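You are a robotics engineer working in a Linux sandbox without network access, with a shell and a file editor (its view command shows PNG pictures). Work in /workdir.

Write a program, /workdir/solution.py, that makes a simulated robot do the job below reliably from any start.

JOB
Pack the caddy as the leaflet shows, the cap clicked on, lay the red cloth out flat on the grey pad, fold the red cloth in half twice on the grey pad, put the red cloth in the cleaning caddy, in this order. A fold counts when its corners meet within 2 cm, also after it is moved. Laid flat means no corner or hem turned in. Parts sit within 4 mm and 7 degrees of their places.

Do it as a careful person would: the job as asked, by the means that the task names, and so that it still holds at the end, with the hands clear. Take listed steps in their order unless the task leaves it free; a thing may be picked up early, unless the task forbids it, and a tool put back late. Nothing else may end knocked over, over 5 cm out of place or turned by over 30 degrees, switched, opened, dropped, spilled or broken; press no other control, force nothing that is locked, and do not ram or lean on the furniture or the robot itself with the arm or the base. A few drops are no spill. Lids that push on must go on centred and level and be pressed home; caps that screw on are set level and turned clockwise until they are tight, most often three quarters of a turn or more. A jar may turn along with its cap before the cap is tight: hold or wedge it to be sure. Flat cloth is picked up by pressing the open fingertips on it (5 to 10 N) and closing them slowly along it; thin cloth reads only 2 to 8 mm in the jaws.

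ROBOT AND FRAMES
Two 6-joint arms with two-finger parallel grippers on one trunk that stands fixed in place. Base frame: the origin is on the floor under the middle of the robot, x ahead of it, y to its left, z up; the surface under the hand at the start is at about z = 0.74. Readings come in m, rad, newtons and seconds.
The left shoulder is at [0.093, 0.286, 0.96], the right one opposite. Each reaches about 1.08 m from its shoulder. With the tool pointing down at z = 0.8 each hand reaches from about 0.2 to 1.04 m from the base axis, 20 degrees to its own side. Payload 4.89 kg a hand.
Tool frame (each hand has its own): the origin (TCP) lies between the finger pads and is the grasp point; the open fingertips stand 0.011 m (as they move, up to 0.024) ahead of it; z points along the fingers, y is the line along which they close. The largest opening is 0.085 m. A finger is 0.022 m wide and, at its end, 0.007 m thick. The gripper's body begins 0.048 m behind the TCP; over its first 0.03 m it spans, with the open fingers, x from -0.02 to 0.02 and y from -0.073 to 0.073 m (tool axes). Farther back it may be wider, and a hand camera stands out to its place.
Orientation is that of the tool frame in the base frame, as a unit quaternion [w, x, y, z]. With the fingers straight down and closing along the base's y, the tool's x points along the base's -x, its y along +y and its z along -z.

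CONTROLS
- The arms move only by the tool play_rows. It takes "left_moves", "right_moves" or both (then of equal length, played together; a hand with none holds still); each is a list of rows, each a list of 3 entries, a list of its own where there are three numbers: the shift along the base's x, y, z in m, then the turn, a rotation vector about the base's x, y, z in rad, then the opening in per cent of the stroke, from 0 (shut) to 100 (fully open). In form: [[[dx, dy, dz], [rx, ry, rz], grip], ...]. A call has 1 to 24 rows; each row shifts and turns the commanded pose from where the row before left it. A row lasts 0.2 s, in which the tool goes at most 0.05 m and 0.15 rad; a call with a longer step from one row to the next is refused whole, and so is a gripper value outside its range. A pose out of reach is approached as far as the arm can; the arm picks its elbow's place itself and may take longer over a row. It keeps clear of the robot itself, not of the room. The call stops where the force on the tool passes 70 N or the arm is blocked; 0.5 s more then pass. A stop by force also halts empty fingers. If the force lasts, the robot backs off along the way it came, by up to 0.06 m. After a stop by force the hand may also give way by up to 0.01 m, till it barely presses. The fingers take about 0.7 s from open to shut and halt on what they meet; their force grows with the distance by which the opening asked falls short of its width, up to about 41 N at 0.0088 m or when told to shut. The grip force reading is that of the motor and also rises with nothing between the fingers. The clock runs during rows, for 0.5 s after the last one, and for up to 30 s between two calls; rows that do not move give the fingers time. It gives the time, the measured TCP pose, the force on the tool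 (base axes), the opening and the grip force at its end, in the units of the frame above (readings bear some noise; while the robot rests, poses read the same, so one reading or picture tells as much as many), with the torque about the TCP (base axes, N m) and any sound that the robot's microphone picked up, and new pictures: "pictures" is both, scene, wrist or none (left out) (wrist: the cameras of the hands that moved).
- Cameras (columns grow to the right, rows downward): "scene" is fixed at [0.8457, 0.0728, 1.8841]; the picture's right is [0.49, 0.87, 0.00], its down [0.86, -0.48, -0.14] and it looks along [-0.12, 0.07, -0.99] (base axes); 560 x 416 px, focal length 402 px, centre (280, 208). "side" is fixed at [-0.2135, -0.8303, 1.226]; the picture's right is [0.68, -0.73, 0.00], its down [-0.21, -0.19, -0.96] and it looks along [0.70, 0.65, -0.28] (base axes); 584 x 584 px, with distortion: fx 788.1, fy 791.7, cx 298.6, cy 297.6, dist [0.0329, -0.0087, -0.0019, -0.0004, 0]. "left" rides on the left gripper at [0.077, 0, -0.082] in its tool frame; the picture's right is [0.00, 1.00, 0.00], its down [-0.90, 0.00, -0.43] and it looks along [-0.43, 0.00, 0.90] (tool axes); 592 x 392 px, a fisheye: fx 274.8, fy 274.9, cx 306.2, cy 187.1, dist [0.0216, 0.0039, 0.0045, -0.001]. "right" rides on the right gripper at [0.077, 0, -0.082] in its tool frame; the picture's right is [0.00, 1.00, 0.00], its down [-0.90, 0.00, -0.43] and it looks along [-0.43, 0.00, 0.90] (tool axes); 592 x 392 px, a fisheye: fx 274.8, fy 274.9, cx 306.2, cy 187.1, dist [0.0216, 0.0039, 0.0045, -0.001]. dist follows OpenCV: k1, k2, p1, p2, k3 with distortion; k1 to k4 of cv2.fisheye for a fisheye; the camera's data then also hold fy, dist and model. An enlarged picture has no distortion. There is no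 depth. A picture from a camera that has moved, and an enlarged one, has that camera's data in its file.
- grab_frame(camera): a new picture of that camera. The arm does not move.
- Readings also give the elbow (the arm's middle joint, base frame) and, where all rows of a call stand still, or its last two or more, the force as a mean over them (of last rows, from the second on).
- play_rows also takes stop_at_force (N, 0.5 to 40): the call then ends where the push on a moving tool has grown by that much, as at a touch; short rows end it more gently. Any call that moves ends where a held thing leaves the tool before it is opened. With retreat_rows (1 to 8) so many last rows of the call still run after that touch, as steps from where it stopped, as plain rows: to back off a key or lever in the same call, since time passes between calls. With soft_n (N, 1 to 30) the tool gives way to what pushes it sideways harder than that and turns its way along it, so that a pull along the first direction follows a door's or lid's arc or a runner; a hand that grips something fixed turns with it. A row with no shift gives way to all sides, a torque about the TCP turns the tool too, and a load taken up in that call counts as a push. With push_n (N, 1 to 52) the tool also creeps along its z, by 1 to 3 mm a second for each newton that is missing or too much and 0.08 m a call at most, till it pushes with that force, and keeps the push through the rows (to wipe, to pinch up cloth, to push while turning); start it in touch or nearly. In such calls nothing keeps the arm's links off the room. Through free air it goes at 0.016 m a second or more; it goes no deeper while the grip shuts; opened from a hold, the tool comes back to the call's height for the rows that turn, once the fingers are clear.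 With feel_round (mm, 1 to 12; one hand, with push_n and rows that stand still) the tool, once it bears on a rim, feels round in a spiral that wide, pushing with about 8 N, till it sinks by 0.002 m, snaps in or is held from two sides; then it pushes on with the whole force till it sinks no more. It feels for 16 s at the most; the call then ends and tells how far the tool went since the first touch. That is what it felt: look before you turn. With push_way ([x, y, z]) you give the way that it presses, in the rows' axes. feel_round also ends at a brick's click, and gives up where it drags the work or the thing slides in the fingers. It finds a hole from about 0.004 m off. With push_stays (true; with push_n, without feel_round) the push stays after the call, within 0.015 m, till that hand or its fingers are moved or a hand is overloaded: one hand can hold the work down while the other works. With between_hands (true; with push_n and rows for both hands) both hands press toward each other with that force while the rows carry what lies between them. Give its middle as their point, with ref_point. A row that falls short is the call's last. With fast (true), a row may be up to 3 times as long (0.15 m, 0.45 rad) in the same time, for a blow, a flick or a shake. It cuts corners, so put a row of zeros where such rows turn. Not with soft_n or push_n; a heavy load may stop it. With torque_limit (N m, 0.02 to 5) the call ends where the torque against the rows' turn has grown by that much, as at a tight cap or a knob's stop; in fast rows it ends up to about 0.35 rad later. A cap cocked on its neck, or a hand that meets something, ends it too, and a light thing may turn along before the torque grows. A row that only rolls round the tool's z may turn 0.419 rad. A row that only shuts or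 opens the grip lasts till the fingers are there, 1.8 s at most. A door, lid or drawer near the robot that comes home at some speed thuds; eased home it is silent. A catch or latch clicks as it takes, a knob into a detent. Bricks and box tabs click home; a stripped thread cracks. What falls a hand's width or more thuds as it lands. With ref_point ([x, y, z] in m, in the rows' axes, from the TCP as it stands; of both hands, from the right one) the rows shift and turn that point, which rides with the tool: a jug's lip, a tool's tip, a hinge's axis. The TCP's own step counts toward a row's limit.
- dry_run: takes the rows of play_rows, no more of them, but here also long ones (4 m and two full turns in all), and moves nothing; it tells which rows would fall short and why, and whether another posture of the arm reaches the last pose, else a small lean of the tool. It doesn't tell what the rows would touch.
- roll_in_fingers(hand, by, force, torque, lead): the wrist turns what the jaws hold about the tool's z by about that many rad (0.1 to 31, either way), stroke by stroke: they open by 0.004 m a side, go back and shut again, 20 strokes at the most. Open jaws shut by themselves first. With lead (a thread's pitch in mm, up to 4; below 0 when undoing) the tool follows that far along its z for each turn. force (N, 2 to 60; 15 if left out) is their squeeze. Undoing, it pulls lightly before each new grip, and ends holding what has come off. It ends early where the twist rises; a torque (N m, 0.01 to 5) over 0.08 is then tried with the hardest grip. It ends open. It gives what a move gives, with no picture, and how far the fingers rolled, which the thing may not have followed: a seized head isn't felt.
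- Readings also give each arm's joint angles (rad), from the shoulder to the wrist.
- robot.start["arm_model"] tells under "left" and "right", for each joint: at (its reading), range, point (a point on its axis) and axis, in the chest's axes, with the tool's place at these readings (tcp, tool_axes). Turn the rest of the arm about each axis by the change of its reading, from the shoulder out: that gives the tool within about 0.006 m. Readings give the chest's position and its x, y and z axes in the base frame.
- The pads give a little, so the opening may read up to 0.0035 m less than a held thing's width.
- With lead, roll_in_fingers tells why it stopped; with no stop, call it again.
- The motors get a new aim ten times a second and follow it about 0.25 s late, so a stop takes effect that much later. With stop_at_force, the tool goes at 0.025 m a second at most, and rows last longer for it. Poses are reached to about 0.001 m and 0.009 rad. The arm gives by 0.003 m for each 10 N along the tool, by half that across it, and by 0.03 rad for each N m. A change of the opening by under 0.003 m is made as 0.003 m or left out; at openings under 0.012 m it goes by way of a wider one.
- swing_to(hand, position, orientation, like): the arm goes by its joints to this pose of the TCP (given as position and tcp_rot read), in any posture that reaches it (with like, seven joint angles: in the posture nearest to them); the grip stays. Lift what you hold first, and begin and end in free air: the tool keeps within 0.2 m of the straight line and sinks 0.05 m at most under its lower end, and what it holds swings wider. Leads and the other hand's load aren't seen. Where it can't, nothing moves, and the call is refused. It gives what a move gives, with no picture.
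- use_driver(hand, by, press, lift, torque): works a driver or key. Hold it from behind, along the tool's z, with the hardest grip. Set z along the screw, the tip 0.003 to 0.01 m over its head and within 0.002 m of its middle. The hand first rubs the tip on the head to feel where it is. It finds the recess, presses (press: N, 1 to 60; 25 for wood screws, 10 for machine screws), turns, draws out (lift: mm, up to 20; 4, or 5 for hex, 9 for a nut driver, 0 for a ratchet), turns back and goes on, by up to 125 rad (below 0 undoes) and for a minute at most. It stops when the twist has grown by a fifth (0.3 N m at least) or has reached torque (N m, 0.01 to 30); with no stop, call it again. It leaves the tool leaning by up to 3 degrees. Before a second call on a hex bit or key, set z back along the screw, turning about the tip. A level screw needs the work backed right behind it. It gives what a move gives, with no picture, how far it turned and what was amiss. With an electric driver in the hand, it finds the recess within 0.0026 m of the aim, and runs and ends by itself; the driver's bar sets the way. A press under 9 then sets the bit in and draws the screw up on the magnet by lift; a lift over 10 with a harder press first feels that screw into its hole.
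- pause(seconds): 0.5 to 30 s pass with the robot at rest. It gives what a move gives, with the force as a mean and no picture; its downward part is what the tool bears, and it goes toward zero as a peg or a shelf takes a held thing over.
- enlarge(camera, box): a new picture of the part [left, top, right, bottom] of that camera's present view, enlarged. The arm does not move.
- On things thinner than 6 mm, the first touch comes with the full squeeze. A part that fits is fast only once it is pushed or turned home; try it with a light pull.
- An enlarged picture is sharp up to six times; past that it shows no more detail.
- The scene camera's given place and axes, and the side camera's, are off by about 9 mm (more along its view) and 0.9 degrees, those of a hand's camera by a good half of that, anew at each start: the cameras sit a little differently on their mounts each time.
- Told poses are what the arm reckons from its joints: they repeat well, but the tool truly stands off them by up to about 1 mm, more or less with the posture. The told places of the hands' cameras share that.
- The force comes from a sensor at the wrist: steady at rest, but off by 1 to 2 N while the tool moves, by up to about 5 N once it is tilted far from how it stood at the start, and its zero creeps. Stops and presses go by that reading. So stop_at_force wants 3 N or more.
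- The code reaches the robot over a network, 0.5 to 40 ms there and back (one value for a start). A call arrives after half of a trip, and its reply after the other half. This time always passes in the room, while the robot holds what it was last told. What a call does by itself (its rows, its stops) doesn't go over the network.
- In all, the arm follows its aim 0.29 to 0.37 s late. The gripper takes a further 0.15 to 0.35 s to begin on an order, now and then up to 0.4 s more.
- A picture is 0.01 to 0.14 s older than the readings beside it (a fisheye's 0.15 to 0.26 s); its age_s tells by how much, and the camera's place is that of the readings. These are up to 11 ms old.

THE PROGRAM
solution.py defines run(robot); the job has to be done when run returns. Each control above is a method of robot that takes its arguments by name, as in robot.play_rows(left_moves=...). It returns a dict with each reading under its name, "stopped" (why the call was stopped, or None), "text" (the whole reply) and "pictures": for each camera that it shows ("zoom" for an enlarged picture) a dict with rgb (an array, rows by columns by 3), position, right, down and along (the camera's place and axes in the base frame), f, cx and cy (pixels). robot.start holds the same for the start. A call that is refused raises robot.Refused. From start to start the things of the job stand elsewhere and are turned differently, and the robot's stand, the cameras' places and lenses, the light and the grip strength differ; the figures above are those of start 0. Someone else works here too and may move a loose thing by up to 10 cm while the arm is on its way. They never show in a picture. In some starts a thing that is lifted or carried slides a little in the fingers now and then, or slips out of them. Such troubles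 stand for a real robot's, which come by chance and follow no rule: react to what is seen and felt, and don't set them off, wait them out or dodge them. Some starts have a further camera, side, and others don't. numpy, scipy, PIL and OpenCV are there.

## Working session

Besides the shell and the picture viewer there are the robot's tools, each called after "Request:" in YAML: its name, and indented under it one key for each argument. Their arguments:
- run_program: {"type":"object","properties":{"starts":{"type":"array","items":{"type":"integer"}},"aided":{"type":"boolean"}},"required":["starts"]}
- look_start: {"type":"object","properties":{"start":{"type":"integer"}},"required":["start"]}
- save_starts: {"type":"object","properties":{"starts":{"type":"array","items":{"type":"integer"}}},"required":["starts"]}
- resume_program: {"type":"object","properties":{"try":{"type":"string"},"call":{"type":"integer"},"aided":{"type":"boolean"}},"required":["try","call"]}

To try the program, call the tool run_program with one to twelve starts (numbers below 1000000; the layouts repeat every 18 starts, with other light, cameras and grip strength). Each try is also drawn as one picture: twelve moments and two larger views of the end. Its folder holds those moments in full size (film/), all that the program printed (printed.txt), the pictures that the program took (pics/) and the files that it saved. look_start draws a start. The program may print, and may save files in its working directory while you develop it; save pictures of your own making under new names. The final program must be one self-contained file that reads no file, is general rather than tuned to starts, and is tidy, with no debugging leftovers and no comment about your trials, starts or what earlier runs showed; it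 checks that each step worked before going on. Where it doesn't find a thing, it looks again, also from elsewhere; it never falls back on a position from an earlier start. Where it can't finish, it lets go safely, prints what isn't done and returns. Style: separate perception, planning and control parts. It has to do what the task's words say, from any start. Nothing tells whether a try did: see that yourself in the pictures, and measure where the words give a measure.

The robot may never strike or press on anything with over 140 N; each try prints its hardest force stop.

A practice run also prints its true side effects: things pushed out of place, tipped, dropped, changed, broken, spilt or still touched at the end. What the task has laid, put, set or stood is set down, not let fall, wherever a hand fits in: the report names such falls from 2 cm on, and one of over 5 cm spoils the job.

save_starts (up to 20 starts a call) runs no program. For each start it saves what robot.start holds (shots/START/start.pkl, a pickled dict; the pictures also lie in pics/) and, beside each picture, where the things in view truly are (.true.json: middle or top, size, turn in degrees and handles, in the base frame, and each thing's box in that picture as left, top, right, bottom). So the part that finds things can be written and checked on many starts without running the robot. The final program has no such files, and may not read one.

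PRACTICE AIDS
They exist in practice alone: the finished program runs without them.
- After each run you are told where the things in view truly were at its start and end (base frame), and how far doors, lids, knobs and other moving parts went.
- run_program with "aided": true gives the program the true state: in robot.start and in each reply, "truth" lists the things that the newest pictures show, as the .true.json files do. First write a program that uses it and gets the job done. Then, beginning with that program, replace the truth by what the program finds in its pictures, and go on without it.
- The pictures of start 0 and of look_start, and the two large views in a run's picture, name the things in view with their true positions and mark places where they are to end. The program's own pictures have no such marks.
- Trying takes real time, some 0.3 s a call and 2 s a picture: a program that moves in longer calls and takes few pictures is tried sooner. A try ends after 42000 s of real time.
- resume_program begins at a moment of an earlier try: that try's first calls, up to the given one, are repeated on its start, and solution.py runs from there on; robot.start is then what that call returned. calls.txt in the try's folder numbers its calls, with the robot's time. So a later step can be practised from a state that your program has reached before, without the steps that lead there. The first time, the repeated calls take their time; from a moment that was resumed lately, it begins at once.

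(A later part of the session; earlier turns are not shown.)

```bash
cd /workdir/dev; cat src/00_head.py src/70_ctl.py src/90_job.py; cat dbg.py; cat var.py
```

```text
"""Pack the cleaning caddy, then spread, fold and stow the red cloth."""

import copy
import functools
import heapq
import itertools
import math

import cv2
import numpy as np
from scipy import ndimage
from scipy.spatial import ConvexHull
from scipy.spatial.distance import cdist
from scipy.spatial.transform import Rotation

HANDS = ("left", "right")
SIDES = {"left": 1.0, "right": -1.0}
STROKE = 0.085
UP = np.array([0.0, 0.0, 1.0])


class Trouble(Exception):
    """A step cannot go on as planned."""


class Stopped(Trouble):
    """The robot ended a motion early."""


class Hopeless(Exception):
    """A step cannot be done, and trying again would not help."""
# ======================================================================================
# Control: the robot's motions and senses
# ======================================================================================

ROW_SHIFT, ROW_TURN, ROWS_PER_CALL = 0.046, 0.144, 24
PATIENCE = 2400.0  # s after which no new attempt is begun
PARKING = {"left": Pose([0.45, 0.5, 1.05], tool_axes()), "right": Pose([0.45, -0.5, 1.05], tool_axes())}


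def other_hand(hand):
    return HANDS[hand == HANDS[0]]


class Rig:
    """Keeps the newest readings, turns poses into rows and takes the pictures."""

    def __init__(self, robot, room):
        self.robot, self.room = robot, room
        self.reading = robot.start
        chest = np.array(robot.start["chest position"])
        self.arms = {h: ArmModel(robot.start["arm_model"][h], chest) for h in HANDS}
        self.cameras = {name: Camera(name, robot.start["pictures"][name],
                                     self.pose(name) if name in HANDS else None)
                        for name in HANDS + ("scene",)}
        self.asked = {h: self.gap(h) for h in HANDS}
        self.loads = dict.fromkeys(HANDS)
        self.still = True

    def pose(self, hand):
        w, x, y, z = self.reading[hand + "_tcp_rot"]
        return Pose(self.reading[hand + "_position"], Rotation.from_quat([x, y, z, w]).as_matrix())

    def gap(self, hand):
        return self.reading[hand + "_finger_gap"]

    def force(self, hand):
        return np.array(self.reading[hand + "_wrist_force"])

    def squeeze(self, hand):
        return self.reading[hand + "_grip_force"]

    def heard(self, *sounds):
        return any(line.startswith("heard") and sound in line
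                   for line in self.reading["text"].splitlines() for sound in sounds)

    def attempts(self, count):
        """Counts attempts, as long as there is time for them."""
        return itertools.takewhile(lambda _: self.reading["time_s"] < PATIENCE, range(count))

    def balls(self, hand):
        return self.arms[hand].balls(self.pose(hand), self.gap(hand))

    def play(self, paths, gaps=None, **options):
        """Plays one row for each pose of the hands' paths; tells whether a touch ended it."""
        count = len(next(iter(paths.values())))
        gaps = {h: np.broadcast_to((gaps or {}).get(h, self.asked[h]), count) for h in paths}
        last = {h: self.pose(h) for h in paths}
        for hand, path in paths.items():
            if not all(self.arms[hand].reaches(pose, 0.001) for pose in path):
                raise Trouble("the %s hand cannot reach along its path" % hand)
        for first in range(0, count, ROWS_PER_CALL):
            moves = {}
            for hand, path in paths.items():
                rows = []
                for i in range(first, min(first + ROWS_PER_CALL, count)):
                    self.asked[hand] = float(np.clip(gaps[hand][i], 0.0, STROKE))
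                    rows.append([(path[i].p - last[hand].p).tolist(),
                                 turn_between(last[hand].R, path[i].R).tolist(),
                                 100.0 * self.asked[hand] / STROKE])
                    last[hand] = path[i]
                moves[hand + "_moves"] = rows
            try:
                self.reading, self.still = self.robot.play_rows(**moves, **options), False
            except self.robot.Refused as refusal:
                raise Trouble("the robot refused a move: %s" % refusal) from refusal
            played(self, paths, count, options)  #D
            reason = self.reading["stopped"]
            if reason and ("as much as was asked" in reason
                           or "feel_round" in options and "left the tool" not in reason):
                return True
            if reason or "out of reach" in self.reading["text"]:
                raise Stopped(reason or "a pose was out of reach")
        return False

    def move(self, goals, gaps=None, step=ROW_SHIFT, **options):
        """Moves the hands together along straight lines through their lists of poses."""
        goals = {h: [self.pose(h)] + (g if isinstance(g, list) else [g]) for h, g in goals.items()}
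        paths = {h: [] for h in goals}
        for leg in range(1, len(next(iter(goals.values())))):
            count = 1
            for poses in goals.values():
                a, b = poses[leg - 1], poses[leg]
                count = max(count, math.ceil(np.linalg.norm(b.p - a.p) / step),
                            math.ceil(np.linalg.norm(turn_between(a.R, b.R)) / ROW_TURN))
            for hand, poses in goals.items():
                paths[hand] += [poses[leg - 1].toward(poses[leg], (i + 1) / count)
                                for i in range(count)]
        return self.play(paths, gaps, **options)

    def grip(self, gaps, rows=1, **options):
        """Takes the fingers to these openings, in so many rows."""
        return self.play({h: [self.pose(h)] * rows for h in gaps},
                         {h: np.linspace(self.asked[h], g, rows + 1)[1:] for h, g in gaps.items()},
                         **options)

    def travel(self, hand, goal, gap=None):
        """Takes the hand, with what it holds, round the obstacles to the goal."""
        widest = max(self.gap(hand), gap or 0.0)
        other = self.balls(other_hand(hand))
        if ball_gap(self.arms[hand].balls(goal, self.gap(hand) if gap is None else gap), other) < -0.008:
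            raise Trouble("the hands are in each other's way")
        route = plan_route(self.arms[hand], self.pose(hand), goal, widest, self.room, other, self.loads[hand])
        self.move({hand: route}, None if gap is None else {hand: gap})

    def parked(self, hand):
        return np.linalg.norm(self.pose(hand).p - PARKING[hand].p) < 0.01

    def park(self, *hands):
        """Takes the hands out of each other's way and out of the scene camera's view."""
        for hand in sorted(hands or HANDS, key=lambda h: self.pose(h).p[0]):
            if not self.parked(hand):
                self.travel(hand, PARKING[hand])

    def rest(self, seconds=0.5):
        self.reading, self.still = self.robot.pause(seconds=seconds), True

    def view(self, camera, take, key):
        if not self.still:
            self.rest()
        balls = [self.balls(hand) for hand in HANDS if hand != camera]
        if camera in HANDS:
            tool, own = self.pose(camera), placed_balls(self.pose(camera), self.gap(camera))
            balls.append(own[tool.inverse().apply(own[:, :3])[:, 2] > -0.06])
        blockers = np.vstack(balls) + [0.0, 0.0, 0.0, 0.002]
        reply = take()
        pictured(self, camera, reply)  #D
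        return View(self.cameras[camera], reply["pictures"][key], blockers)

    def look(self, camera):
        return self.view(camera, lambda: self.robot.grab_frame(camera=camera), camera)

    def zoom(self, camera, point, size):
        """An enlarged view that is about this high (m) at the point."""
        own = self.cameras[camera]
        eye = (self.pose(camera) @ own.mount if camera in HANDS else own.mount) @ own.correction
        shape = np.array([1.0, 1.0]) if camera in HANDS else own.lens.size / own.lens.size[1]
        half = min(own.lens.f[0] * math.atan(size / 2 / np.linalg.norm(point - eye.p)), 190.0) * shape
        middle = np.clip(own.lens.pixels(eye.inverse().apply(point)), half, own.lens.size - half)
        box = [int(v) for v in np.concatenate([middle - half, middle + half])]
        return self.view(camera, lambda: self.robot.enlarge(camera=camera, box=box), "zoom")
# ======================================================================================
# The job
# ======================================================================================

class Job:
    """Takes the steps in their order, and keeps the list of what is still to do."""

    CLOTH_STEPS = ["lay the cloth flat", "fold it once", "fold it again", "put it in the caddy"]

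    def __init__(self, robot):
        room = Room()
        self.rig = Rig(robot, room)
        self.survey = Survey(self.rig, room)
        self.packer = Packer(self.rig, room, self.survey)
        self.folder = Folder(self.rig, room, self.survey)
        self.to_do = ["pack the " + part.name for part in PARTS] + self.CLOTH_STEPS

    def work(self):
        self.survey.begin()
        checkpoint(self.rig, "begin")  #D
        for part in PARTS:
            self.survey.overview()
            self.packer.pack(part)
            self.to_do.pop(0)
            checkpoint(self.rig, part.name.split()[-1])  #D
        for attempt in self.rig.attempts(8):
            self.to_do = list(self.CLOTH_STEPS)
            try:
                if attempt:
                    self.folder.free_hands()
                return self.see_to_cloth()
            except Trouble as trouble:
                print("Starting afresh with the cloth, as %s." % trouble)
                log("TROUBLE afresh", trouble)  #D
        raise Hopeless("the cloth does not come out right")

    def see_to_cloth(self):
        quad = self.folder.lay_flat()
        checkpoint(self.rig, "flat")  #D
        self.to_do.pop(0)
        quad, keeper, spine = self.folder.fold_once(quad)
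        self.to_do.pop(0)
        quad = self.folder.fold_again(quad, keeper, spine)
        self.to_do.pop(0)
        self.folder.stow(quad, -SIDES[keeper])
        self.to_do.pop(0)

    def let_go(self):
        """Sets down what the hands hold and takes them clear, as far as that can be done."""
        worker = self.packer if len(self.to_do) > len(self.CLOTH_STEPS) else self.folder
        for step in (worker.free_hands, self.rig.park):
            try:
                step()
            except Trouble as trouble:
                print("While letting go: %s." % trouble)


def run(robot):
    debug_start(robot)  #D
    job = Job(robot)
    try:
        job.work()
    except (Trouble, Hopeless) as reason:
        log("GIVING UP", reason)  #D
        print("Giving up, as %s." % reason)
        job.let_go()
    except Exception: log(traceback.format_exc())  #D
    print("Not done: %s." % ", ".join(job.to_do) if job.to_do else "The job is done.")
import pickle, time, traceback
np.set_printoptions(precision=4, suppress=True, linewidth=170)
T0 = time.time(); TRUE = {}; NPIC = [0]; LASTPIC = [0]
def log(*a):
    with open('log.txt', 'a') as f: print(*a, file=f)
def keep(name, obj): pickle.dump(obj, open(name + '.pkl', 'wb'))
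def note(reply):
    for t in reply.get('truth', []) or []:
        TRUE[t['name'], 'centre' in t] = t
def truth(name, centre=True): return TRUE.get((name, centre))
def pictured(rig, cam, reply):
    note(reply); NPIC[0] += 1; LASTPIC[0] = next(iter(reply["pictures"].values()))
LIMIT = [700]
def played(rig, paths, count, options):
    r = rig.reading
    if time.time() - T0 > LIMIT[0]: raise RuntimeError('time limit')
    extra = [l[:170] for l in r['text'].split('\n') if l.strip() and not l.startswith(('left_', 'right_', 'chest', 'time_s', 'left joints', 'right joints', 'stopped', 'truth'))]
    log('    t%.1f' % r['time_s'], count, {k: v for k, v in options.items() if k != 'push_way'} or '', *['%s %s gap %.1f gf %.0f F %s' % (h[0], rig.pose(h).p, 1000 * rig.gap(h), r[h + '_grip_force'], rig.force(h).round(1)) for h in paths], 'STOP ' + r['stopped'][:130] if r['stopped'] else '', extra or '')
def off(rig, part, pose):
    t = truth(part.name)
    if not t: return ''
    return 'err %s tilt %.1f/%s' % (((pose.p - t['centre']) * 1000).round(1), math.degrees(math.acos(min(1, abs(pose.R[2, 2])))), t.get('tilt'))
def caddy_off(rig, pose):
    t = truth('cleaning caddy')
    if not t: return ''
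    return 'err %s yaw %.1f/%s' % (((pose.raised(0.021).p - t['centre']) * 1000).round(1), math.degrees(bearing(pose.R[:, 0])), t.get('yaw'))
def told(s):
    r = s.room
    log('overview caddy', caddy_off(s.rig, r.caddy), 'heap', r.heap and (r.heap.pose.p, r.heap.half), *['\n    %s %s' % (p.name, off(s.rig, p, q)) for p, q in r.loose.items()])
def where(rig, hand, part, tag):
    ld = rig.loads[hand]
    log('  at', tag, 'seat off', ((rig.pose(hand) @ ld[1]).p - rig.room.seat(part).p) * 1000 if ld else (rig.pose(hand).p - rig.room.seat(part).p) * 1000, 'T', rig.reading[hand + '_ft_torque'])
def checkpoint(rig, name):
    r = rig.room
    keep('cp_' + name, dict(cams={n: (c.correction.p, c.correction.R, c.gains) for n, c in rig.cameras.items()}, pad=(r.pad.p, r.pad.R), outline=r.outline, brink=r.brink, **({'caddy': (r.caddy.p, r.caddy.R)} if r.caddy else {}), packed=[p.name for p in r.packed], t=rig.reading['time_s']))
    log('CHECKPOINT', name, 't', rig.reading['time_s'], 'pics', NPIC[0], 'real', round(time.time() - T0))
def resumed(robot, cp):
    """rig for a resumed run; cp is a checkpoint pickle"""
    d = pickle.load(open(cp, 'rb'))
    robot.start['pictures'] = {}
    for n in HANDS + ('scene',):
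        r = robot.grab_frame(camera=n); note(r); robot.start['pictures'][n] = r['pictures'][n]
    room = Room(); rig = Rig(robot, room); survey = Survey(rig, room)
    for n, (p, R, g) in d['cams'].items():
        rig.cameras[n].correction = Pose(p, R); rig.cameras[n].gains = g
    room.pad = Pose(*d['pad']); room.packed = {p for p in PARTS if p.name in d['packed']}
    scene = View(rig.cameras['scene'], robot.start['pictures']['scene'], np.vstack([rig.balls(h) for h in HANDS]))
    room.outline = d.get('outline', None)
    if room.outline is None: room.outline = spot_table(scene, room.pad)
    room.brink = d.get('brink', 0.192)
    room.leaflet = spot_leaflet(scene, room.pad); room.caddy = Pose(*d['caddy']) if 'caddy' in d else Caddy.spot(scene, room.table)
    for h in HANDS:
        if rig.gap(h) < 0.008: rig.asked[h] = 0.0
    return room, rig, survey
NSHEET = [0]
def true_corners(rig):
    t = truth('red cloth')
    return (np.array(t['own_corners']), t['lies_open']) if t and 'own_corners' in t else (np.zeros((0, 3)), 0)
def sheet_seen(rig, S, tag=''):
    tc, opened = true_corners(rig); NSHEET[0] += 1
    im = np.clip(S.rgb * 200 / np.percentile(S.rgb[S.mask > 0], 95), 0, 255).astype(np.uint8).copy()
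    cv2.polylines(im, [S.plan.cell(S.outline).round().astype(np.int32)], True, (255, 255, 0), 1)
    im = np.ascontiguousarray(im.transpose(1, 0, 2)[::-1, ::-1]); H, W = im.shape[:2]
    def px(p): c = S.plan.cell(p); return (int(W - 1 - c[1]), int(H - 1 - c[0]))
    for e, col in zip(S.hems(), [(0, 255, 0), (255, 160, 0), (60, 60, 255)]): cv2.polylines(im, [np.array([px(p) for p in e.line], np.int32)], False, col, 2)
    keep('sheet%02d' % NSHEET[0], dict(rgb=S.rgb.astype(np.float16), seen=S.seen, origin=S.plan.origin, z=S.plan.z, true=tc))
    for p in tc: cv2.circle(im, px(p), 4, (0, 255, 255), 2)
    cv2.putText(im, '%s %.0f%% true %.0f t%.0f' % (tag, 100 * S.share, 100 * opened if opened <= 1.5 else opened, rig.reading['time_s']), (5, 22), 0, 0.7, (255, 255, 0), 2)
    cv2.imwrite('sheet%02d.png' % NSHEET[0], im[..., ::-1])
    log('SHEET', NSHEET[0], tag, 'area %.3f' % S.share, 'true', opened, (1000 * tc).round().astype(int).tolist(), 'hems', ['%.0f/%.0f' % (1000 * e.length, 1000 * e.merit) for e in S.hems()], 't%.0f' % rig.reading['time_s'], 'real', round(time.time() - T0))
def side_shot(rig, p, size=0.5):
    try:
        r = rig.robot.grab_frame(camera='side') if 'side' not in SIDE else None
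        if r: SIDE['side'] = r['pictures']['side']
        q = SIDE['side']; L = Lens(q); e = told_pose(q); u = L.pixels(e.inverse().apply(p)); h = L.f[0] * size / 2 / np.linalg.norm(p - e.p)
        u = np.clip(u, h, L.size - h); r = rig.robot.enlarge(camera='side', box=[int(v) for v in (*(u - h), *(u + h))]); note(r); return r
    except Exception as ex:
        r = rig.robot.grab_frame(camera='scene'); note(r); return r
SIDE = {}
def tips_vs_corners(rig, hands):
    tc, _ = true_corners(rig); out = []
    for h in hands:
        tip = rig.pose(h) @ Pose([0, 0, 0.024])
        if len(tc):
            k = np.linalg.norm(tc - tip.p, axis=1).argmin(); out.append('%s gap %.1f gf %.0f corner%d in tool %s' % (h[0], 1000 * rig.gap(h), rig.squeeze(h), k, (1000 * tip.inverse().apply(tc[k])).round(0)))
        else: out.append('%s gap %.1f gf %.0f' % (h[0], 1000 * rig.gap(h), rig.squeeze(h)))
    return out
def pinched(rig, holds):
    log('  PINCHED', ['%s gap %.1f gf %.0f' % (h[0], 1000 * rig.gap(h), rig.squeeze(h)) for h in holds])
def planned(f, c):
    log('  PLAN cost %.1f way %s' % (c.cost, c.way.round(1)), 'FLIP' * getattr(c, 'flip', 0), *['%s %s yaw %.2f lean %.2f draw %.0f -> %s swing %.2f lean %.2f' % (h[0], x.p.round(3), x.yaw, np.linalg.norm(x.tilt), 1000 * x.draw, c.end[h].p.round(3), c.end[h].yaw - x.yaw, np.linalg.norm(c.end[h].tilt)) for h, x in c.start.items()])
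    fn = 'sheet%02d.png' % f.shown if hasattr(f, 'shown') else None
    if fn:
        im = cv2.imread(fn); H, W = im.shape[:2]
        def px(p): q = f.sheet.plan.cell(p); return (int(W - 1 - q[1]), int(H - 1 - q[0]))
        for x in c.start.values():
            o = x.opened().p
            for s in (1, -1): cv2.line(im, px(o + s * 0.024 * x.line + 0.011 * heading(x.yaw)), px(o + s * 0.024 * x.line - 0.011 * heading(x.yaw)), (255, 0, 255), 5)
        cv2.imwrite(fn, im)
def hung(rig, span):
    m = (rig.pose('left').p + rig.pose('right').p) / 2; m = m if m[0] > 0.5 else rig.room.pad.p
    r = side_shot(rig, at_height(m, (m[2] + 0.74) / 2), 0.55 if m[2] > 1 else 0.4); NSHEET[0] += 1
    cv2.imwrite('sheet%02d.png' % NSHEET[0], next(iter(r['pictures'].values()))['rgb'][..., ::-1])
    log('  HUNG span %.3f' % span, *tips_vs_corners(rig, HANDS), [rig.force(h).round(1) for h in HANDS])
NTIP = [0]; TIPS = [True]
def tipshot(rig, hands, tag, dz=0.0, size=0.09):
    if not TIPS[0]: return
    for h in hands:
        p = rig.pose(h).apply([0, 0, 0.022]) + dz * UP
        rig.zoom(h, p, size); NTIP[0] += 1
        cv2.imwrite('tip%02d_%03d_%s_%s.png' % (NSHEET[0], NTIP[0], h[0], tag), LASTPIC[0]['rgb'][..., ::-1])
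def keep_shot(tag):
    NTIP[0] += 1; cv2.imwrite('tip%02d_%03d_%s.png' % (NSHEET[0], NTIP[0], tag), LASTPIC[0]['rgb'][..., ::-1])
def corners_now(rig, tag):
    rig.rest(); note(rig.robot.grab_frame(camera='scene')); tc, o = true_corners(rig)
    log('  CORNERS', tag, 't%.0f' % rig.reading['time_s'], o, (tc * 1000).round().astype(int).tolist()); return tc
def quad_seen(f, tag):
    sheet = f.inspect(); q = Quad(sheet); sheet_seen(f.rig, sheet, tag); f.sheet = sheet; f.shown = NSHEET[0]
    log('  QUAD', (q.corners[:, :2] * 1000).round().astype(int).tolist(), 'len', (q.lengths * 1000).round(), 'blunt', (q.blunt * 1000).round(), 'ragged %.0f' % (1000 * q.ragged))
    return q
def balance(rig, h):
    q = rig.pose(h); F = rig.force(h); T = np.array(rig.reading[h + '_ft_torque'])
    return 'F %.1f off %.0f z %.4f' % (F[2], 1000 * (T @ q.R[:, 0]) / -max(F[2], 1), q.apply([0, 0, finger_reach(rig.gap(h))])[2])
def corner_spread(rig):
    tc, o = true_corners(rig); d = cdist(tc, tc)
    return 'pairs 01 %.0f 12 %.0f 23 %.0f 30 %.0f 02 %.0f 13 %.0f' % tuple(1000 * d[a, b] for a, b in ((0, 1), (1, 2), (2, 3), (3, 0), (0, 2), (1, 3)))
def shot(rig, tag, p=None, size=0.3):
    rig.rest(); r = side_shot(rig, rig.room.pad.p + 0.03 * UP if p is None else p, size); NTIP[0] += 1
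    cv2.imwrite('tip%02d_%03d_side_%s.png' % (NSHEET[0], NTIP[0], tag), next(iter(r['pictures'].values()))['rgb'][..., ::-1])
    tc, o = true_corners(rig); log('  SHOT', tag, o, (tc * 1000).round().astype(int).tolist(), truth('red cloth').get('top_z'), ['%s gap %.1f gf %.0f' % (h[0], 1000 * rig.gap(h), rig.squeeze(h)) for h in HANDS])
def inspected(f, sheet):
    sheet_seen(f.rig, sheet); f.sheet = sheet; f.shown = NSHEET[0]
    try:
        q = Quad(sheet)
        log('  QUAD', (q.corners[:, :2] * 1000).round().astype(int).tolist(), 'len', (q.lengths * 1000).round(), 'blunt', (q.blunt * 1000).round(), 'ragged %.0f' % (1000 * q.ragged))
    except Exception as e: log('  QUAD failed', e)
def debug_start(robot):
    import os, re
    note(robot.start); cwd = os.getcwd(); m = re.search(r'start(\d+)', cwd)
    key = np.round(robot.start['pictures']['scene']['position'], 4).tolist()
    n = min(KEYS, key=lambda k: np.linalg.norm(np.array(KEYS[k]) - key)) if KEYS else -1
    LIMIT[0] = TIME_LIMIT
    log('START', n, cwd, key)
KEYS, VARIANTS, TIME_LIMIT = {}, {}, 1300
"""var.py 'python dict of start -> variant' [limit]: writes v_.py"""
import sys,pickle,numpy as np
V=eval(sys.argv[1]); K={n:np.round(pickle.load(open(f'/workdir/shots/{n}/start.pkl','rb'))['pictures']['scene']['position'],4).tolist() for n in V}
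open('/workdir/dev/v_.py','w').write('KEYS, VARIANTS, TIME_LIMIT = %r, %r, %s\n'%(K,V,sys.argv[2] if len(sys.argv)>2 else 1300))
```

```bash
cd /workdir/dev; cat src/80_fold.py
```

```text
# ======================================================================================
# Control: spreading, folding and stowing the cloth
# ======================================================================================

PINCH_FORCE = 7.0
# Least openings of the shut jaws with two plies of cloth between them, as in a pinch, and with four.
TWO_PLIES, FOUR_PLIES = 0.0017, 0.0031


class Pincher:
    """Takes hold of cloth, carries it and lets it go."""

    def __init__(self, rig, room, survey):
        self.rig, self.room, self.survey = rig, room, survey
        self.planner = self.sheet = None

    def inspect(self):
        """Looks at the cloth and at what stands round it, with the hands out of the way."""
        self.sheet = self.survey.cloth()
        self.planner = ClothPlanner(self.rig.arms, self.room)
        inspected(self, self.sheet)  #D
        return self.sheet

    def holding(self, hand):
        return self.rig.asked[hand] == 0.0 and 0.0012 < self.rig.gap(hand) < 0.03

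    def follow(self, steps, gaps=None, **options):
        """Takes the hands through a list of holds; returns the last."""
        path = self.planner.path(steps, 0.0 if gaps is None else gaps)
        self.rig.move(path, None if gaps is None else dict.fromkeys(path, gaps), **options)
        return steps[-1]

    def carry(self, steps, **options):
        """The same with the cloth in the fingers."""
        holds = self.follow(steps, **options)
        if not all(map(self.holding, holds)):
            raise Trouble("the cloth has slipped from the fingers")
        return holds

    def press(self, hand, force):
        """Lowers the hand from just over the cloth till it pushes on it."""
        rig = self.rig
        idle = rig.force(hand)[2]
        for _ in range(3):
            rig.grip({hand: rig.asked[hand]}, rows=6, push_n=force, push_way=[0, 0, -1])
            if rig.force(hand)[2] - idle > 0.65 * force:
                break
        log("  press", hand, balance(rig, hand))  #D

    def pinch(self, holds):
        """Presses the open fingertips on the cloth, shuts them along it and lifts it a little."""
        rig, empty, lifted = self.rig, list(holds), {}
        for hand in sorted(holds, key=lambda h: -holds[h].p[0]):
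            rig.travel(hand, holds[hand].opened().pose(PINCH_GAP).raised(PINCH_HOVER), PINCH_GAP)
        for gap in PINCH_GAP + np.array([0.0, 0.006, 0.012]):
            for hand in empty:
                pose = holds[hand].opened().pose(gap)
                if gap > PINCH_GAP:
                    rig.move({hand: pose.raised(PINCH_HOVER)}, {hand: gap}, step=0.01)
                rig.move({hand: pose.raised(0.006)}, step=0.01, stop_at_force=5.0)
                self.press(hand, PINCH_FORCE)
            self.gather({hand: holds[hand] for hand in empty}, gap)
            lifted.update({h: holds[h].at(Hold.of(rig.pose(h)).p + 0.018 * UP) for h in empty})
            try:
                rig.move({h: lifted[h].pose() for h in empty}, step=0.005)
            except Stopped:
                rig.rest()
            pinched(rig, holds)  #D
            empty = [hand for hand in holds if rig.gap(hand) < TWO_PLIES]
            if not empty:
                return lifted
        raise Trouble("the fingers did not catch the cloth")

    def gather(self, holds, gap):
        """Shuts the pressed fingers slowly, rubbing a little; they rise as they grow longer."""
        rig, parts = self.rig, np.minimum(np.arange(1, 14) / 10, 1.0)
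        gaps = np.where(gap * (1 - parts) > 0.012, gap * (1 - parts), 0.0)
        rise = finger_reach(0.0) - finger_reach(gap) - 0.0008
        rig.play({h: [rig.pose(h).shifted(t * (hold.draw * hold.line + rise * UP)
                                          + 0.0006 * (i % 2) * heading(hold.yaw)) for i, t in enumerate(parts)]
                  for h, hold in holds.items()}, dict.fromkeys(holds, gaps))

    def lay_down(self, holds, end):
        """Lowers the pinched cloth to the end holds, or till a hand bears on it, and lets it go."""
        self.carry(course(holds, end, 3), stop_at_force=8.0)
        self.unpinch({h: hold.shifted(max(Hold.of(self.rig.pose(h)).p[2] - hold.p[2], 0.0) * UP)
                      for h, hold in end.items()})

    def unpinch(self, holds):
        """Opens the fingers on the cloth as they were shut, which smooths the pinch out, and lifts them."""
        for gap in np.arange(PINCH_GAP, 0.013, -0.008):
            opened = {h: hold.toward(hold.opened(), gap / PINCH_GAP) for h, hold in holds.items()}
            if self.planner.allows(opened, gap):
                break
        gaps = np.maximum(gap * np.minimum(np.arange(2, 10) / 7, 1.0), 0.012)
        self.follow([holds] + course(holds, opened, 7), gaps)
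        self.withdraw(opened)

    def withdraw(self, holds):
        """Lifts the empty hands; the robot may take the end of their push for a loss, and stop."""
        gap = max(self.rig.asked[hand] for hand in holds)
        try:
            self.follow([shifted(holds, PINCH_HOVER * UP)], [gap])
        except Stopped:
            self.follow([shifted(holds, PINCH_HOVER * UP)], [gap])

    def free_hands(self):
        """Frees the hands after trouble; cloth that hangs from one of them is laid on the pad."""
        rig, pad = self.rig, self.room.pad
        holder = next((hand for hand in HANDS if self.holding(hand)
                       and rig.pose(hand).p[2] > pad.p[2] + 0.07), None)
        for hand in HANDS:
            if hand != holder and not rig.parked(hand):
                rig.grip({hand: max(rig.gap(hand), 0.03)})
                clear = rig.arms[hand].drawn_in(backed_off(rig.pose(hand), 0.04))
                rig.move({hand: [clear, rig.arms[hand].drawn_in(clear.raised(0.03))]}, step=0.015)
                rig.park(hand)
        if holder:
            try:
                self.follow(self.planner.trailing({holder: Hold.of(rig.pose(holder))}))
            finally:
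                self.unpinch({holder: Hold.of(rig.pose(holder))})


class Spreader(Pincher):
    """Lays the cloth flat on the pad."""

    def __init__(self, rig, room, survey):
        super().__init__(rig, room, survey)
        self.opener, self.strokes = Opener(), 0

    def lay_flat(self):
        """Works on the cloth till it lies flat on the pad; returns its Quad."""
        for _ in self.rig.attempts(60):
            sheet = self.inspect()
            try:
                quad = Quad(sheet) if sheet.share > 0.9 else None
                if not self.improve(sheet, quad):
                    return quad
            except Trouble as trouble:
                log("TROUBLE", trouble)  #D
                print("Trying again, as %s." % trouble)
                self.free_hands()
        raise Hopeless("the cloth does not lie flat")

    def improve(self, sheet, quad):
        """Does what the cloth needs next; tells whether it needed anything."""
        pad = self.room.pad
        flat = quad and not quad.flaw(0)
        if (quad and self.strokes < 2 and not quad.flaw(0, 0.014)
                and (quad.blunt.max() > 0.0085 or not flat and quad.lacking.max() > 0.012)):
            self.strokes += 1
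            self.smooth(quad, int(quad.lacking.argmax()))
        elif flat:
            if np.abs(pad.inverse().apply(quad.corners)[:, :2]).max() < Pad.SIDE / 2 - 0.002:
                return False
            self.slide(quad, int(np.argmax(quad.outs @ (pad.p - quad.middle))))
        elif not any(map(self.open_out, self.opener.grabs(sheet, quad))):
            raise Trouble("the hands cannot reach the cloth")
        return True

    def smooth(self, quad, corner):
        """Unrolls a corner that is turned in, and presses it down."""
        (ironing, drawing), steps = self.planner.wringing(quad, corner)
        log("  SMOOTH", ironing, quad.corners[corner], quad.lacking)  #D
        holds = self.drag(steps, [drawing])
        shot(self.rig, "wrung", holds[ironing].p, 0.15)  #D
        self.press(ironing, PINCH_FORCE)
        self.withdraw(holds)

    def open_out(self, grab):
        """Lifts the cloth by a grab and lays it down again; tells whether the hands could reach it."""
        alone = len(grab.places) == 1
        carry = self.planner.hauling(grab) if alone else self.planner.spreading(grab)
        if carry is None:
            return False
        planned(self, carry)  #D
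        holds, self.strokes = self.pinch(carry.start), 0
        if alone:
            *steps, end = self.planner.trailing(holds)
            self.opener.note(end, [])
            self.lay_down(self.carry(steps), end)
        else:
            span = self.stretch(carry, holds)
            self.opener.note(carry.end, [hand for hand in HANDS if self.rig.gap(hand) > FOUR_PLIES + 0.0004])
            self.lay_out(grab, carry, span)
        return True

    def stretch(self, carry, holds):
        """Takes the pinched cloth aloft and draws it taut; returns how far apart the hands then are."""
        rig = self.rig
        span = min(np.linalg.norm(holds["left"].p - holds["right"].p) - 0.002, 0.26)
        holds = self.carry(course(holds, carry.aloft(spanned(carry.end, span)), 20, 0.5))
        if not 0.22 < span < 0.25:
            rig.rest()
            apart = course(holds, spanned(holds, 0.42), int((0.42 - span) / 0.005))
            self.carry([holds] + list(itertools.takewhile(self.planner.allows, apart)), stop_at_force=3.0)
            span = np.linalg.norm(Hold.of(rig.pose("left")).p - Hold.of(rig.pose("right")).p) - 0.003
        hung(rig, span)  #D
        return span

    def lay_out(self, grab, carry, span):
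        """Trails the hanging cloth over the pad and lets it go: a bundle well inside, a sheet past the edge."""
        end = shifted(spanned(carry.end, span), max(span / 2 - 0.15, 0.0) * self.room.pad.R[:, 1])
        hang = 0.252 + min(grab.unseen / 3, 0.06)
        high, touching, trailing = carry.aloft(end), carry.aloft(end, hang), carry.hanging(end, 0.2, hang - 0.035)
        low = self.carry(course(high, touching, 4) + course(touching, trailing, 7)
                         + course(trailing, shifted(end, 0.012 * UP), 13))
        hem = at_height(middle_of(low), middle_of(end)[2])
        sheet = self.survey.cloth_round(hem - 0.14 * carry.way, 0.4)
        log("  extent", [round(sheet.breadth(hem, -carry.way, d), 3) for d in (0.1, 0.2, 0.22)], grab.drape); sheet.share and inspected(self, sheet)  #D
        if grab.drape and sheet.breadth(hem, -carry.way, 0.205) > 0.24:
            self.unpinch(self.carry(course(low, self.planner.beyond_brink(end, 0.035), 7)))
            self.slide(Quad(self.inspect()), 0)
        elif not sheet.breadth(hem, -carry.way, 0.12):
            back = shifted(end, -0.08 * carry.way)
            self.lay_down(self.carry(course(low, shifted(back, 0.03 * UP), 6)), back)
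        else:
            self.lay_down(low, end)

    def slide(self, quad, edge):
        """Draws the cloth by this edge to the pad's middle."""
        self.withdraw(self.drag(self.planner.sliding(quad, edge), HANDS))

    def drag(self, steps, pressing):
        """Takes the shut fingertips through the holds, with these hands pressed on the cloth."""
        rig, above = self.rig, shifted(steps[0], PINCH_HOVER * UP)
        for hand, pose in sorted(self.planner.poses(above).items(), key=lambda item: -item[1].p[0]):
            rig.travel(hand, pose, 0.0)
        self.follow(course(above, {h: hold.shifted(0.005 * (h in pressing) * UP) for h, hold in steps[0].items()}, 4))
        for hand in pressing:
            self.press(hand, 4.0)
        depth = {h: (Hold.of(rig.pose(h)).p[2] - steps[0][h].p[2]) * UP for h in HANDS}
        return self.follow([{h: hold.shifted(depth[h]) for h, hold in holds.items()} for holds in steps + steps[-1:]])


class Folder(Spreader):
    """Folds the flat cloth and stows it, and looks at it after each step."""

    def fold_once(self, quad):
        """Folds the flat cloth in half; returns its Quad, and the hand and hold that keep an end of its spine."""
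        keeper = HANDS[int(self.room.pad.p[1] < -0.02)]
        carry, free = self.planner.folding(quad, keeper), other_hand(keeper)
        if carry is None:
            raise Trouble("the hands cannot reach the cloth's middle line")
        planned(self, carry)  #D
        self.opener = Opener(favoured=-carry.way)
        carry.end = self.carry(self.planner.doubling(carry, self.pinch(carry.start)))
        shot(self.rig, "down", middle_of(carry.end) - 0.05 * carry.way)  #D
        self.slip_off(free, carry.end[free], 0.045 * carry.way - 0.003 * UP)
        waiting = self.planner.clamping(free, carry.end[keeper].p, carry.way, SIDES[keeper])
        self.rig.travel(free, waiting.shifted(-CLAMP_RUN * carry.way).pose(), CLAMP_GAP)
        middle = at_height(middle_of(carry.end) - 0.06 * carry.way, self.room.pad.p[2] + 0.002)
        return self.checked(self.survey.cloth_round(middle, 0.4), 1), keeper, carry.end[keeper]

    def checked(self, sheet, folds):
        """The Quad of a sheet that should be neatly folded so many times."""
        sheet.share and inspected(self, sheet); log("FOLD", folds, corner_spread(self.rig)); checkpoint(self.rig, "fold%d" % folds)  #D
        if abs(sheet.share * 2 ** folds - 1) > 0.25:
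            raise Trouble("the cloth is not folded in half")
        quad = Quad(sheet)
        if quad.flaw(folds):
            raise Trouble("the fold is not neat: " + quad.flaw(folds))
        return quad

    def slip_off(self, hand, hold, run):
        """Opens the fingers a little and draws them off the cloth's edge."""
        self.follow([{hand: hold}] * 3, [0.022] * 3)
        self.withdraw(self.follow(course({hand: hold}, {hand: hold.shifted(run)}, 6), [0.022] * 6))

    def clamp(self, hand, hold, least):
        """Shuts the level fingers on all plies of a hem that juts out over the table's edge.

        The lower finger draws back as it rises, so that it straightens a drooping ply.
        """
        rig, shut = self.rig, hold.pose()
        wide, way = shut.raised(-0.006), unit(at_height(shut.R[:, 2], 0.0))
        rig.travel(hand, wide.shifted(-CLAMP_RUN * way), CLAMP_GAP)
        rig.move({hand: wide}, step=0.012, stop_at_force=6.0)
        tipshot(rig, [hand], "open", 0.0, 0.12)  #D
        rows = np.arange(1, 15)
        gaps = np.interp(rows, (0, 7, 11, 14), (CLAMP_GAP, 0.024, 0.022, 0.014))
        rises, backs = np.interp(rows, (0, 9), (-0.006, 0.0)), np.interp(rows, (1, 8, 9, 12), (0, 0.008, 0.008, 0))
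        rig.play({hand: [shut.shifted(rise * UP - back * way) for rise, back in zip(rises, backs)]}, {hand: gaps})
        rig.grip({hand: 0.0})
        pinched(rig, [hand]); shot(rig, "clamp", hold.p, 0.2)  #D
        if rig.gap(hand) < least:
            raise Trouble("the fingers did not catch all plies")
        return hold

    def fold_again(self, quad, keeper, spine):
        """Takes the jutting corners, and turns that end of the doubled cloth over onto the other."""
        planner, free, side = self.planner, other_hand(keeper), SIDES[keeper]
        near, far = quad.corners[[2, 3][::int(side)]]
        outward = unit(near - far)
        way = side * np.cross(outward, UP)
        corners = self.clamp(free, planner.clamping(free, near - 0.015 * outward, way, side), TWO_PLIES)
        holds = {keeper: spine, free: corners}
        steps, lay = planner.turning_over(holds, keeper, (near + far) / 2, way), quad.sheet.end(far, -outward, way)
        self.carry(steps[:14])
        shot(self.rig, "mid", quad.middle + 0.05 * UP, 0.35)  #D
        sheet = self.survey.cloth_round(far + 0.07 * (way + outward), 0.26)
        sheet.share and inspected(self, sheet)  #D
        lies = sheet.end(far, -outward, way)
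        log("  crept", lay.p, lies.p, np.degrees(bearing((lies @ lay.inverse()).R[:, 0])))  #D
        holds = self.carry(planner.steered(steps[14:], lies @ lay.inverse()))
        shot(self.rig, "over", middle_of(holds), 0.25)  #D
        self.opener = Opener(corner=lies.p)
        self.slip_off(keeper, holds[keeper], 0.03 * way + 0.012 * UP)
        self.slip_off(free, holds[free], -0.028 * way + 0.012 * UP)
        quad = self.checked(self.inspect(), 2)
        log("  corners off", np.linalg.norm((quad.corners - lies.p)[:, :2], axis=1).min())  #D
        if np.linalg.norm((quad.corners - lies.p)[:, :2], axis=1).min() > 0.017:
            raise Trouble("the upper corners lie past the lower ones")
        return quad

    def shove(self, hand, steps):
        """Sets the open fingers on the pad behind the folded cloth, and takes them through the holds."""
        rig, pose = self.rig, steps[0][hand].pose(SHOVE_GAP)
        rig.travel(hand, pose.raised(PINCH_HOVER), SHOVE_GAP)
        rig.move({hand: pose.raised(0.004)}, step=0.012, stop_at_force=5.0)
        self.press(hand, 3.0)
        sunk = (rig.pose(hand).p[2] - pose.p[2] + 0.0005) * UP
        steps = [shifted(holds, sunk) for holds in steps]
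        self.follow(steps + steps[-1:], [SHOVE_GAP] * (len(steps) + 1))
        shot(rig, "shoved", middle_of(steps[-1]) - 0.06 * self.room.pad.R[:, 0], 0.25)  #D
        self.withdraw(self.follow([shifted(steps[-1], 0.008 * self.room.pad.R[:, 0] + 0.002 * UP)], [SHOVE_GAP]))

    def take_folded(self, quad, aside):
        """Brings the folded cloth's hems over the table's edge and clamps them, this far left of their middle."""
        depth = (quad.midpoint(0) - quad.midpoint(2)) @ quad.outs[0]

        def grip():
            return quad.midpoint(0) + aside * np.cross(UP, quad.outs[0]) - depth * quad.outs[0]

        way, dent = self.room.pad.R[:, 0], 0.004
        for _ in range(4):
            self.shove(*self.planner.shoving(quad, grip(), way, JUT + dent))
            quad = Quad(self.inspect())
            way, short = quad.outs[0], self.planner.inside(grip()) + JUT
            log("  jut", JUT - short, "skew", math.degrees(bearing(way)))  #D
            if short < 0.009:
                return self.clamp("right", self.planner.clamping("right", grip(), way, -1), FOUR_PLIES)
            dent = min(dent + short / 3, 0.01)
        raise Trouble("the folded cloth does not come to the table's edge")

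    def stow(self, quad, open_side):
        """Lays the folded cloth in the caddy's tray; its corners lie to the left (1) or right (-1)."""
        room, aside = self.room, open_side * OFF_MIDDLE
        hold = self.take_folded(quad, aside)
        self.opener = Opener()
        holds = self.carry(self.planner.ferrying(self.planner.stowing(hold, aside)))
        shot(self.rig, "ferry", self.rig.pose("right").p - 0.08 * UP)  #D
        self.survey.track_caddy(Box(Pose(holds["right"].p - 0.08 * UP), (0.2, 0.2, 0.18), is_round=True))
        self.planner = ClothPlanner(self.rig.arms, room)
        carry = self.planner.stowing(hold, aside)
        holds = self.carry(self.planner.bedding(carry, holds))
        shot(self.rig, "down", room.caddy.apply(Caddy.TRAY_MIDDLE))  #D
        self.slip_off("right", holds["right"], 0.018 * carry.way + 0.02 * UP)
        sheet = self.inspect()
        shot(self.rig, "stowed", room.caddy.apply(Caddy.TRAY_MIDDLE))  #D
        log("STOWED", corner_spread(self.rig)); checkpoint(self.rig, "stowed")  #D
        if np.abs(room.caddy.inverse().apply(sheet.outline) - Caddy.TRAY_MIDDLE)[:, :2].max() > 0.118:
            raise Trouble("the cloth does not lie inside the tray")
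        if not 0.2 < sheet.share < 0.3 or Quad(sheet).blunt.max() > 0.024:
            raise Trouble("the cloth has come out of its folds")
```

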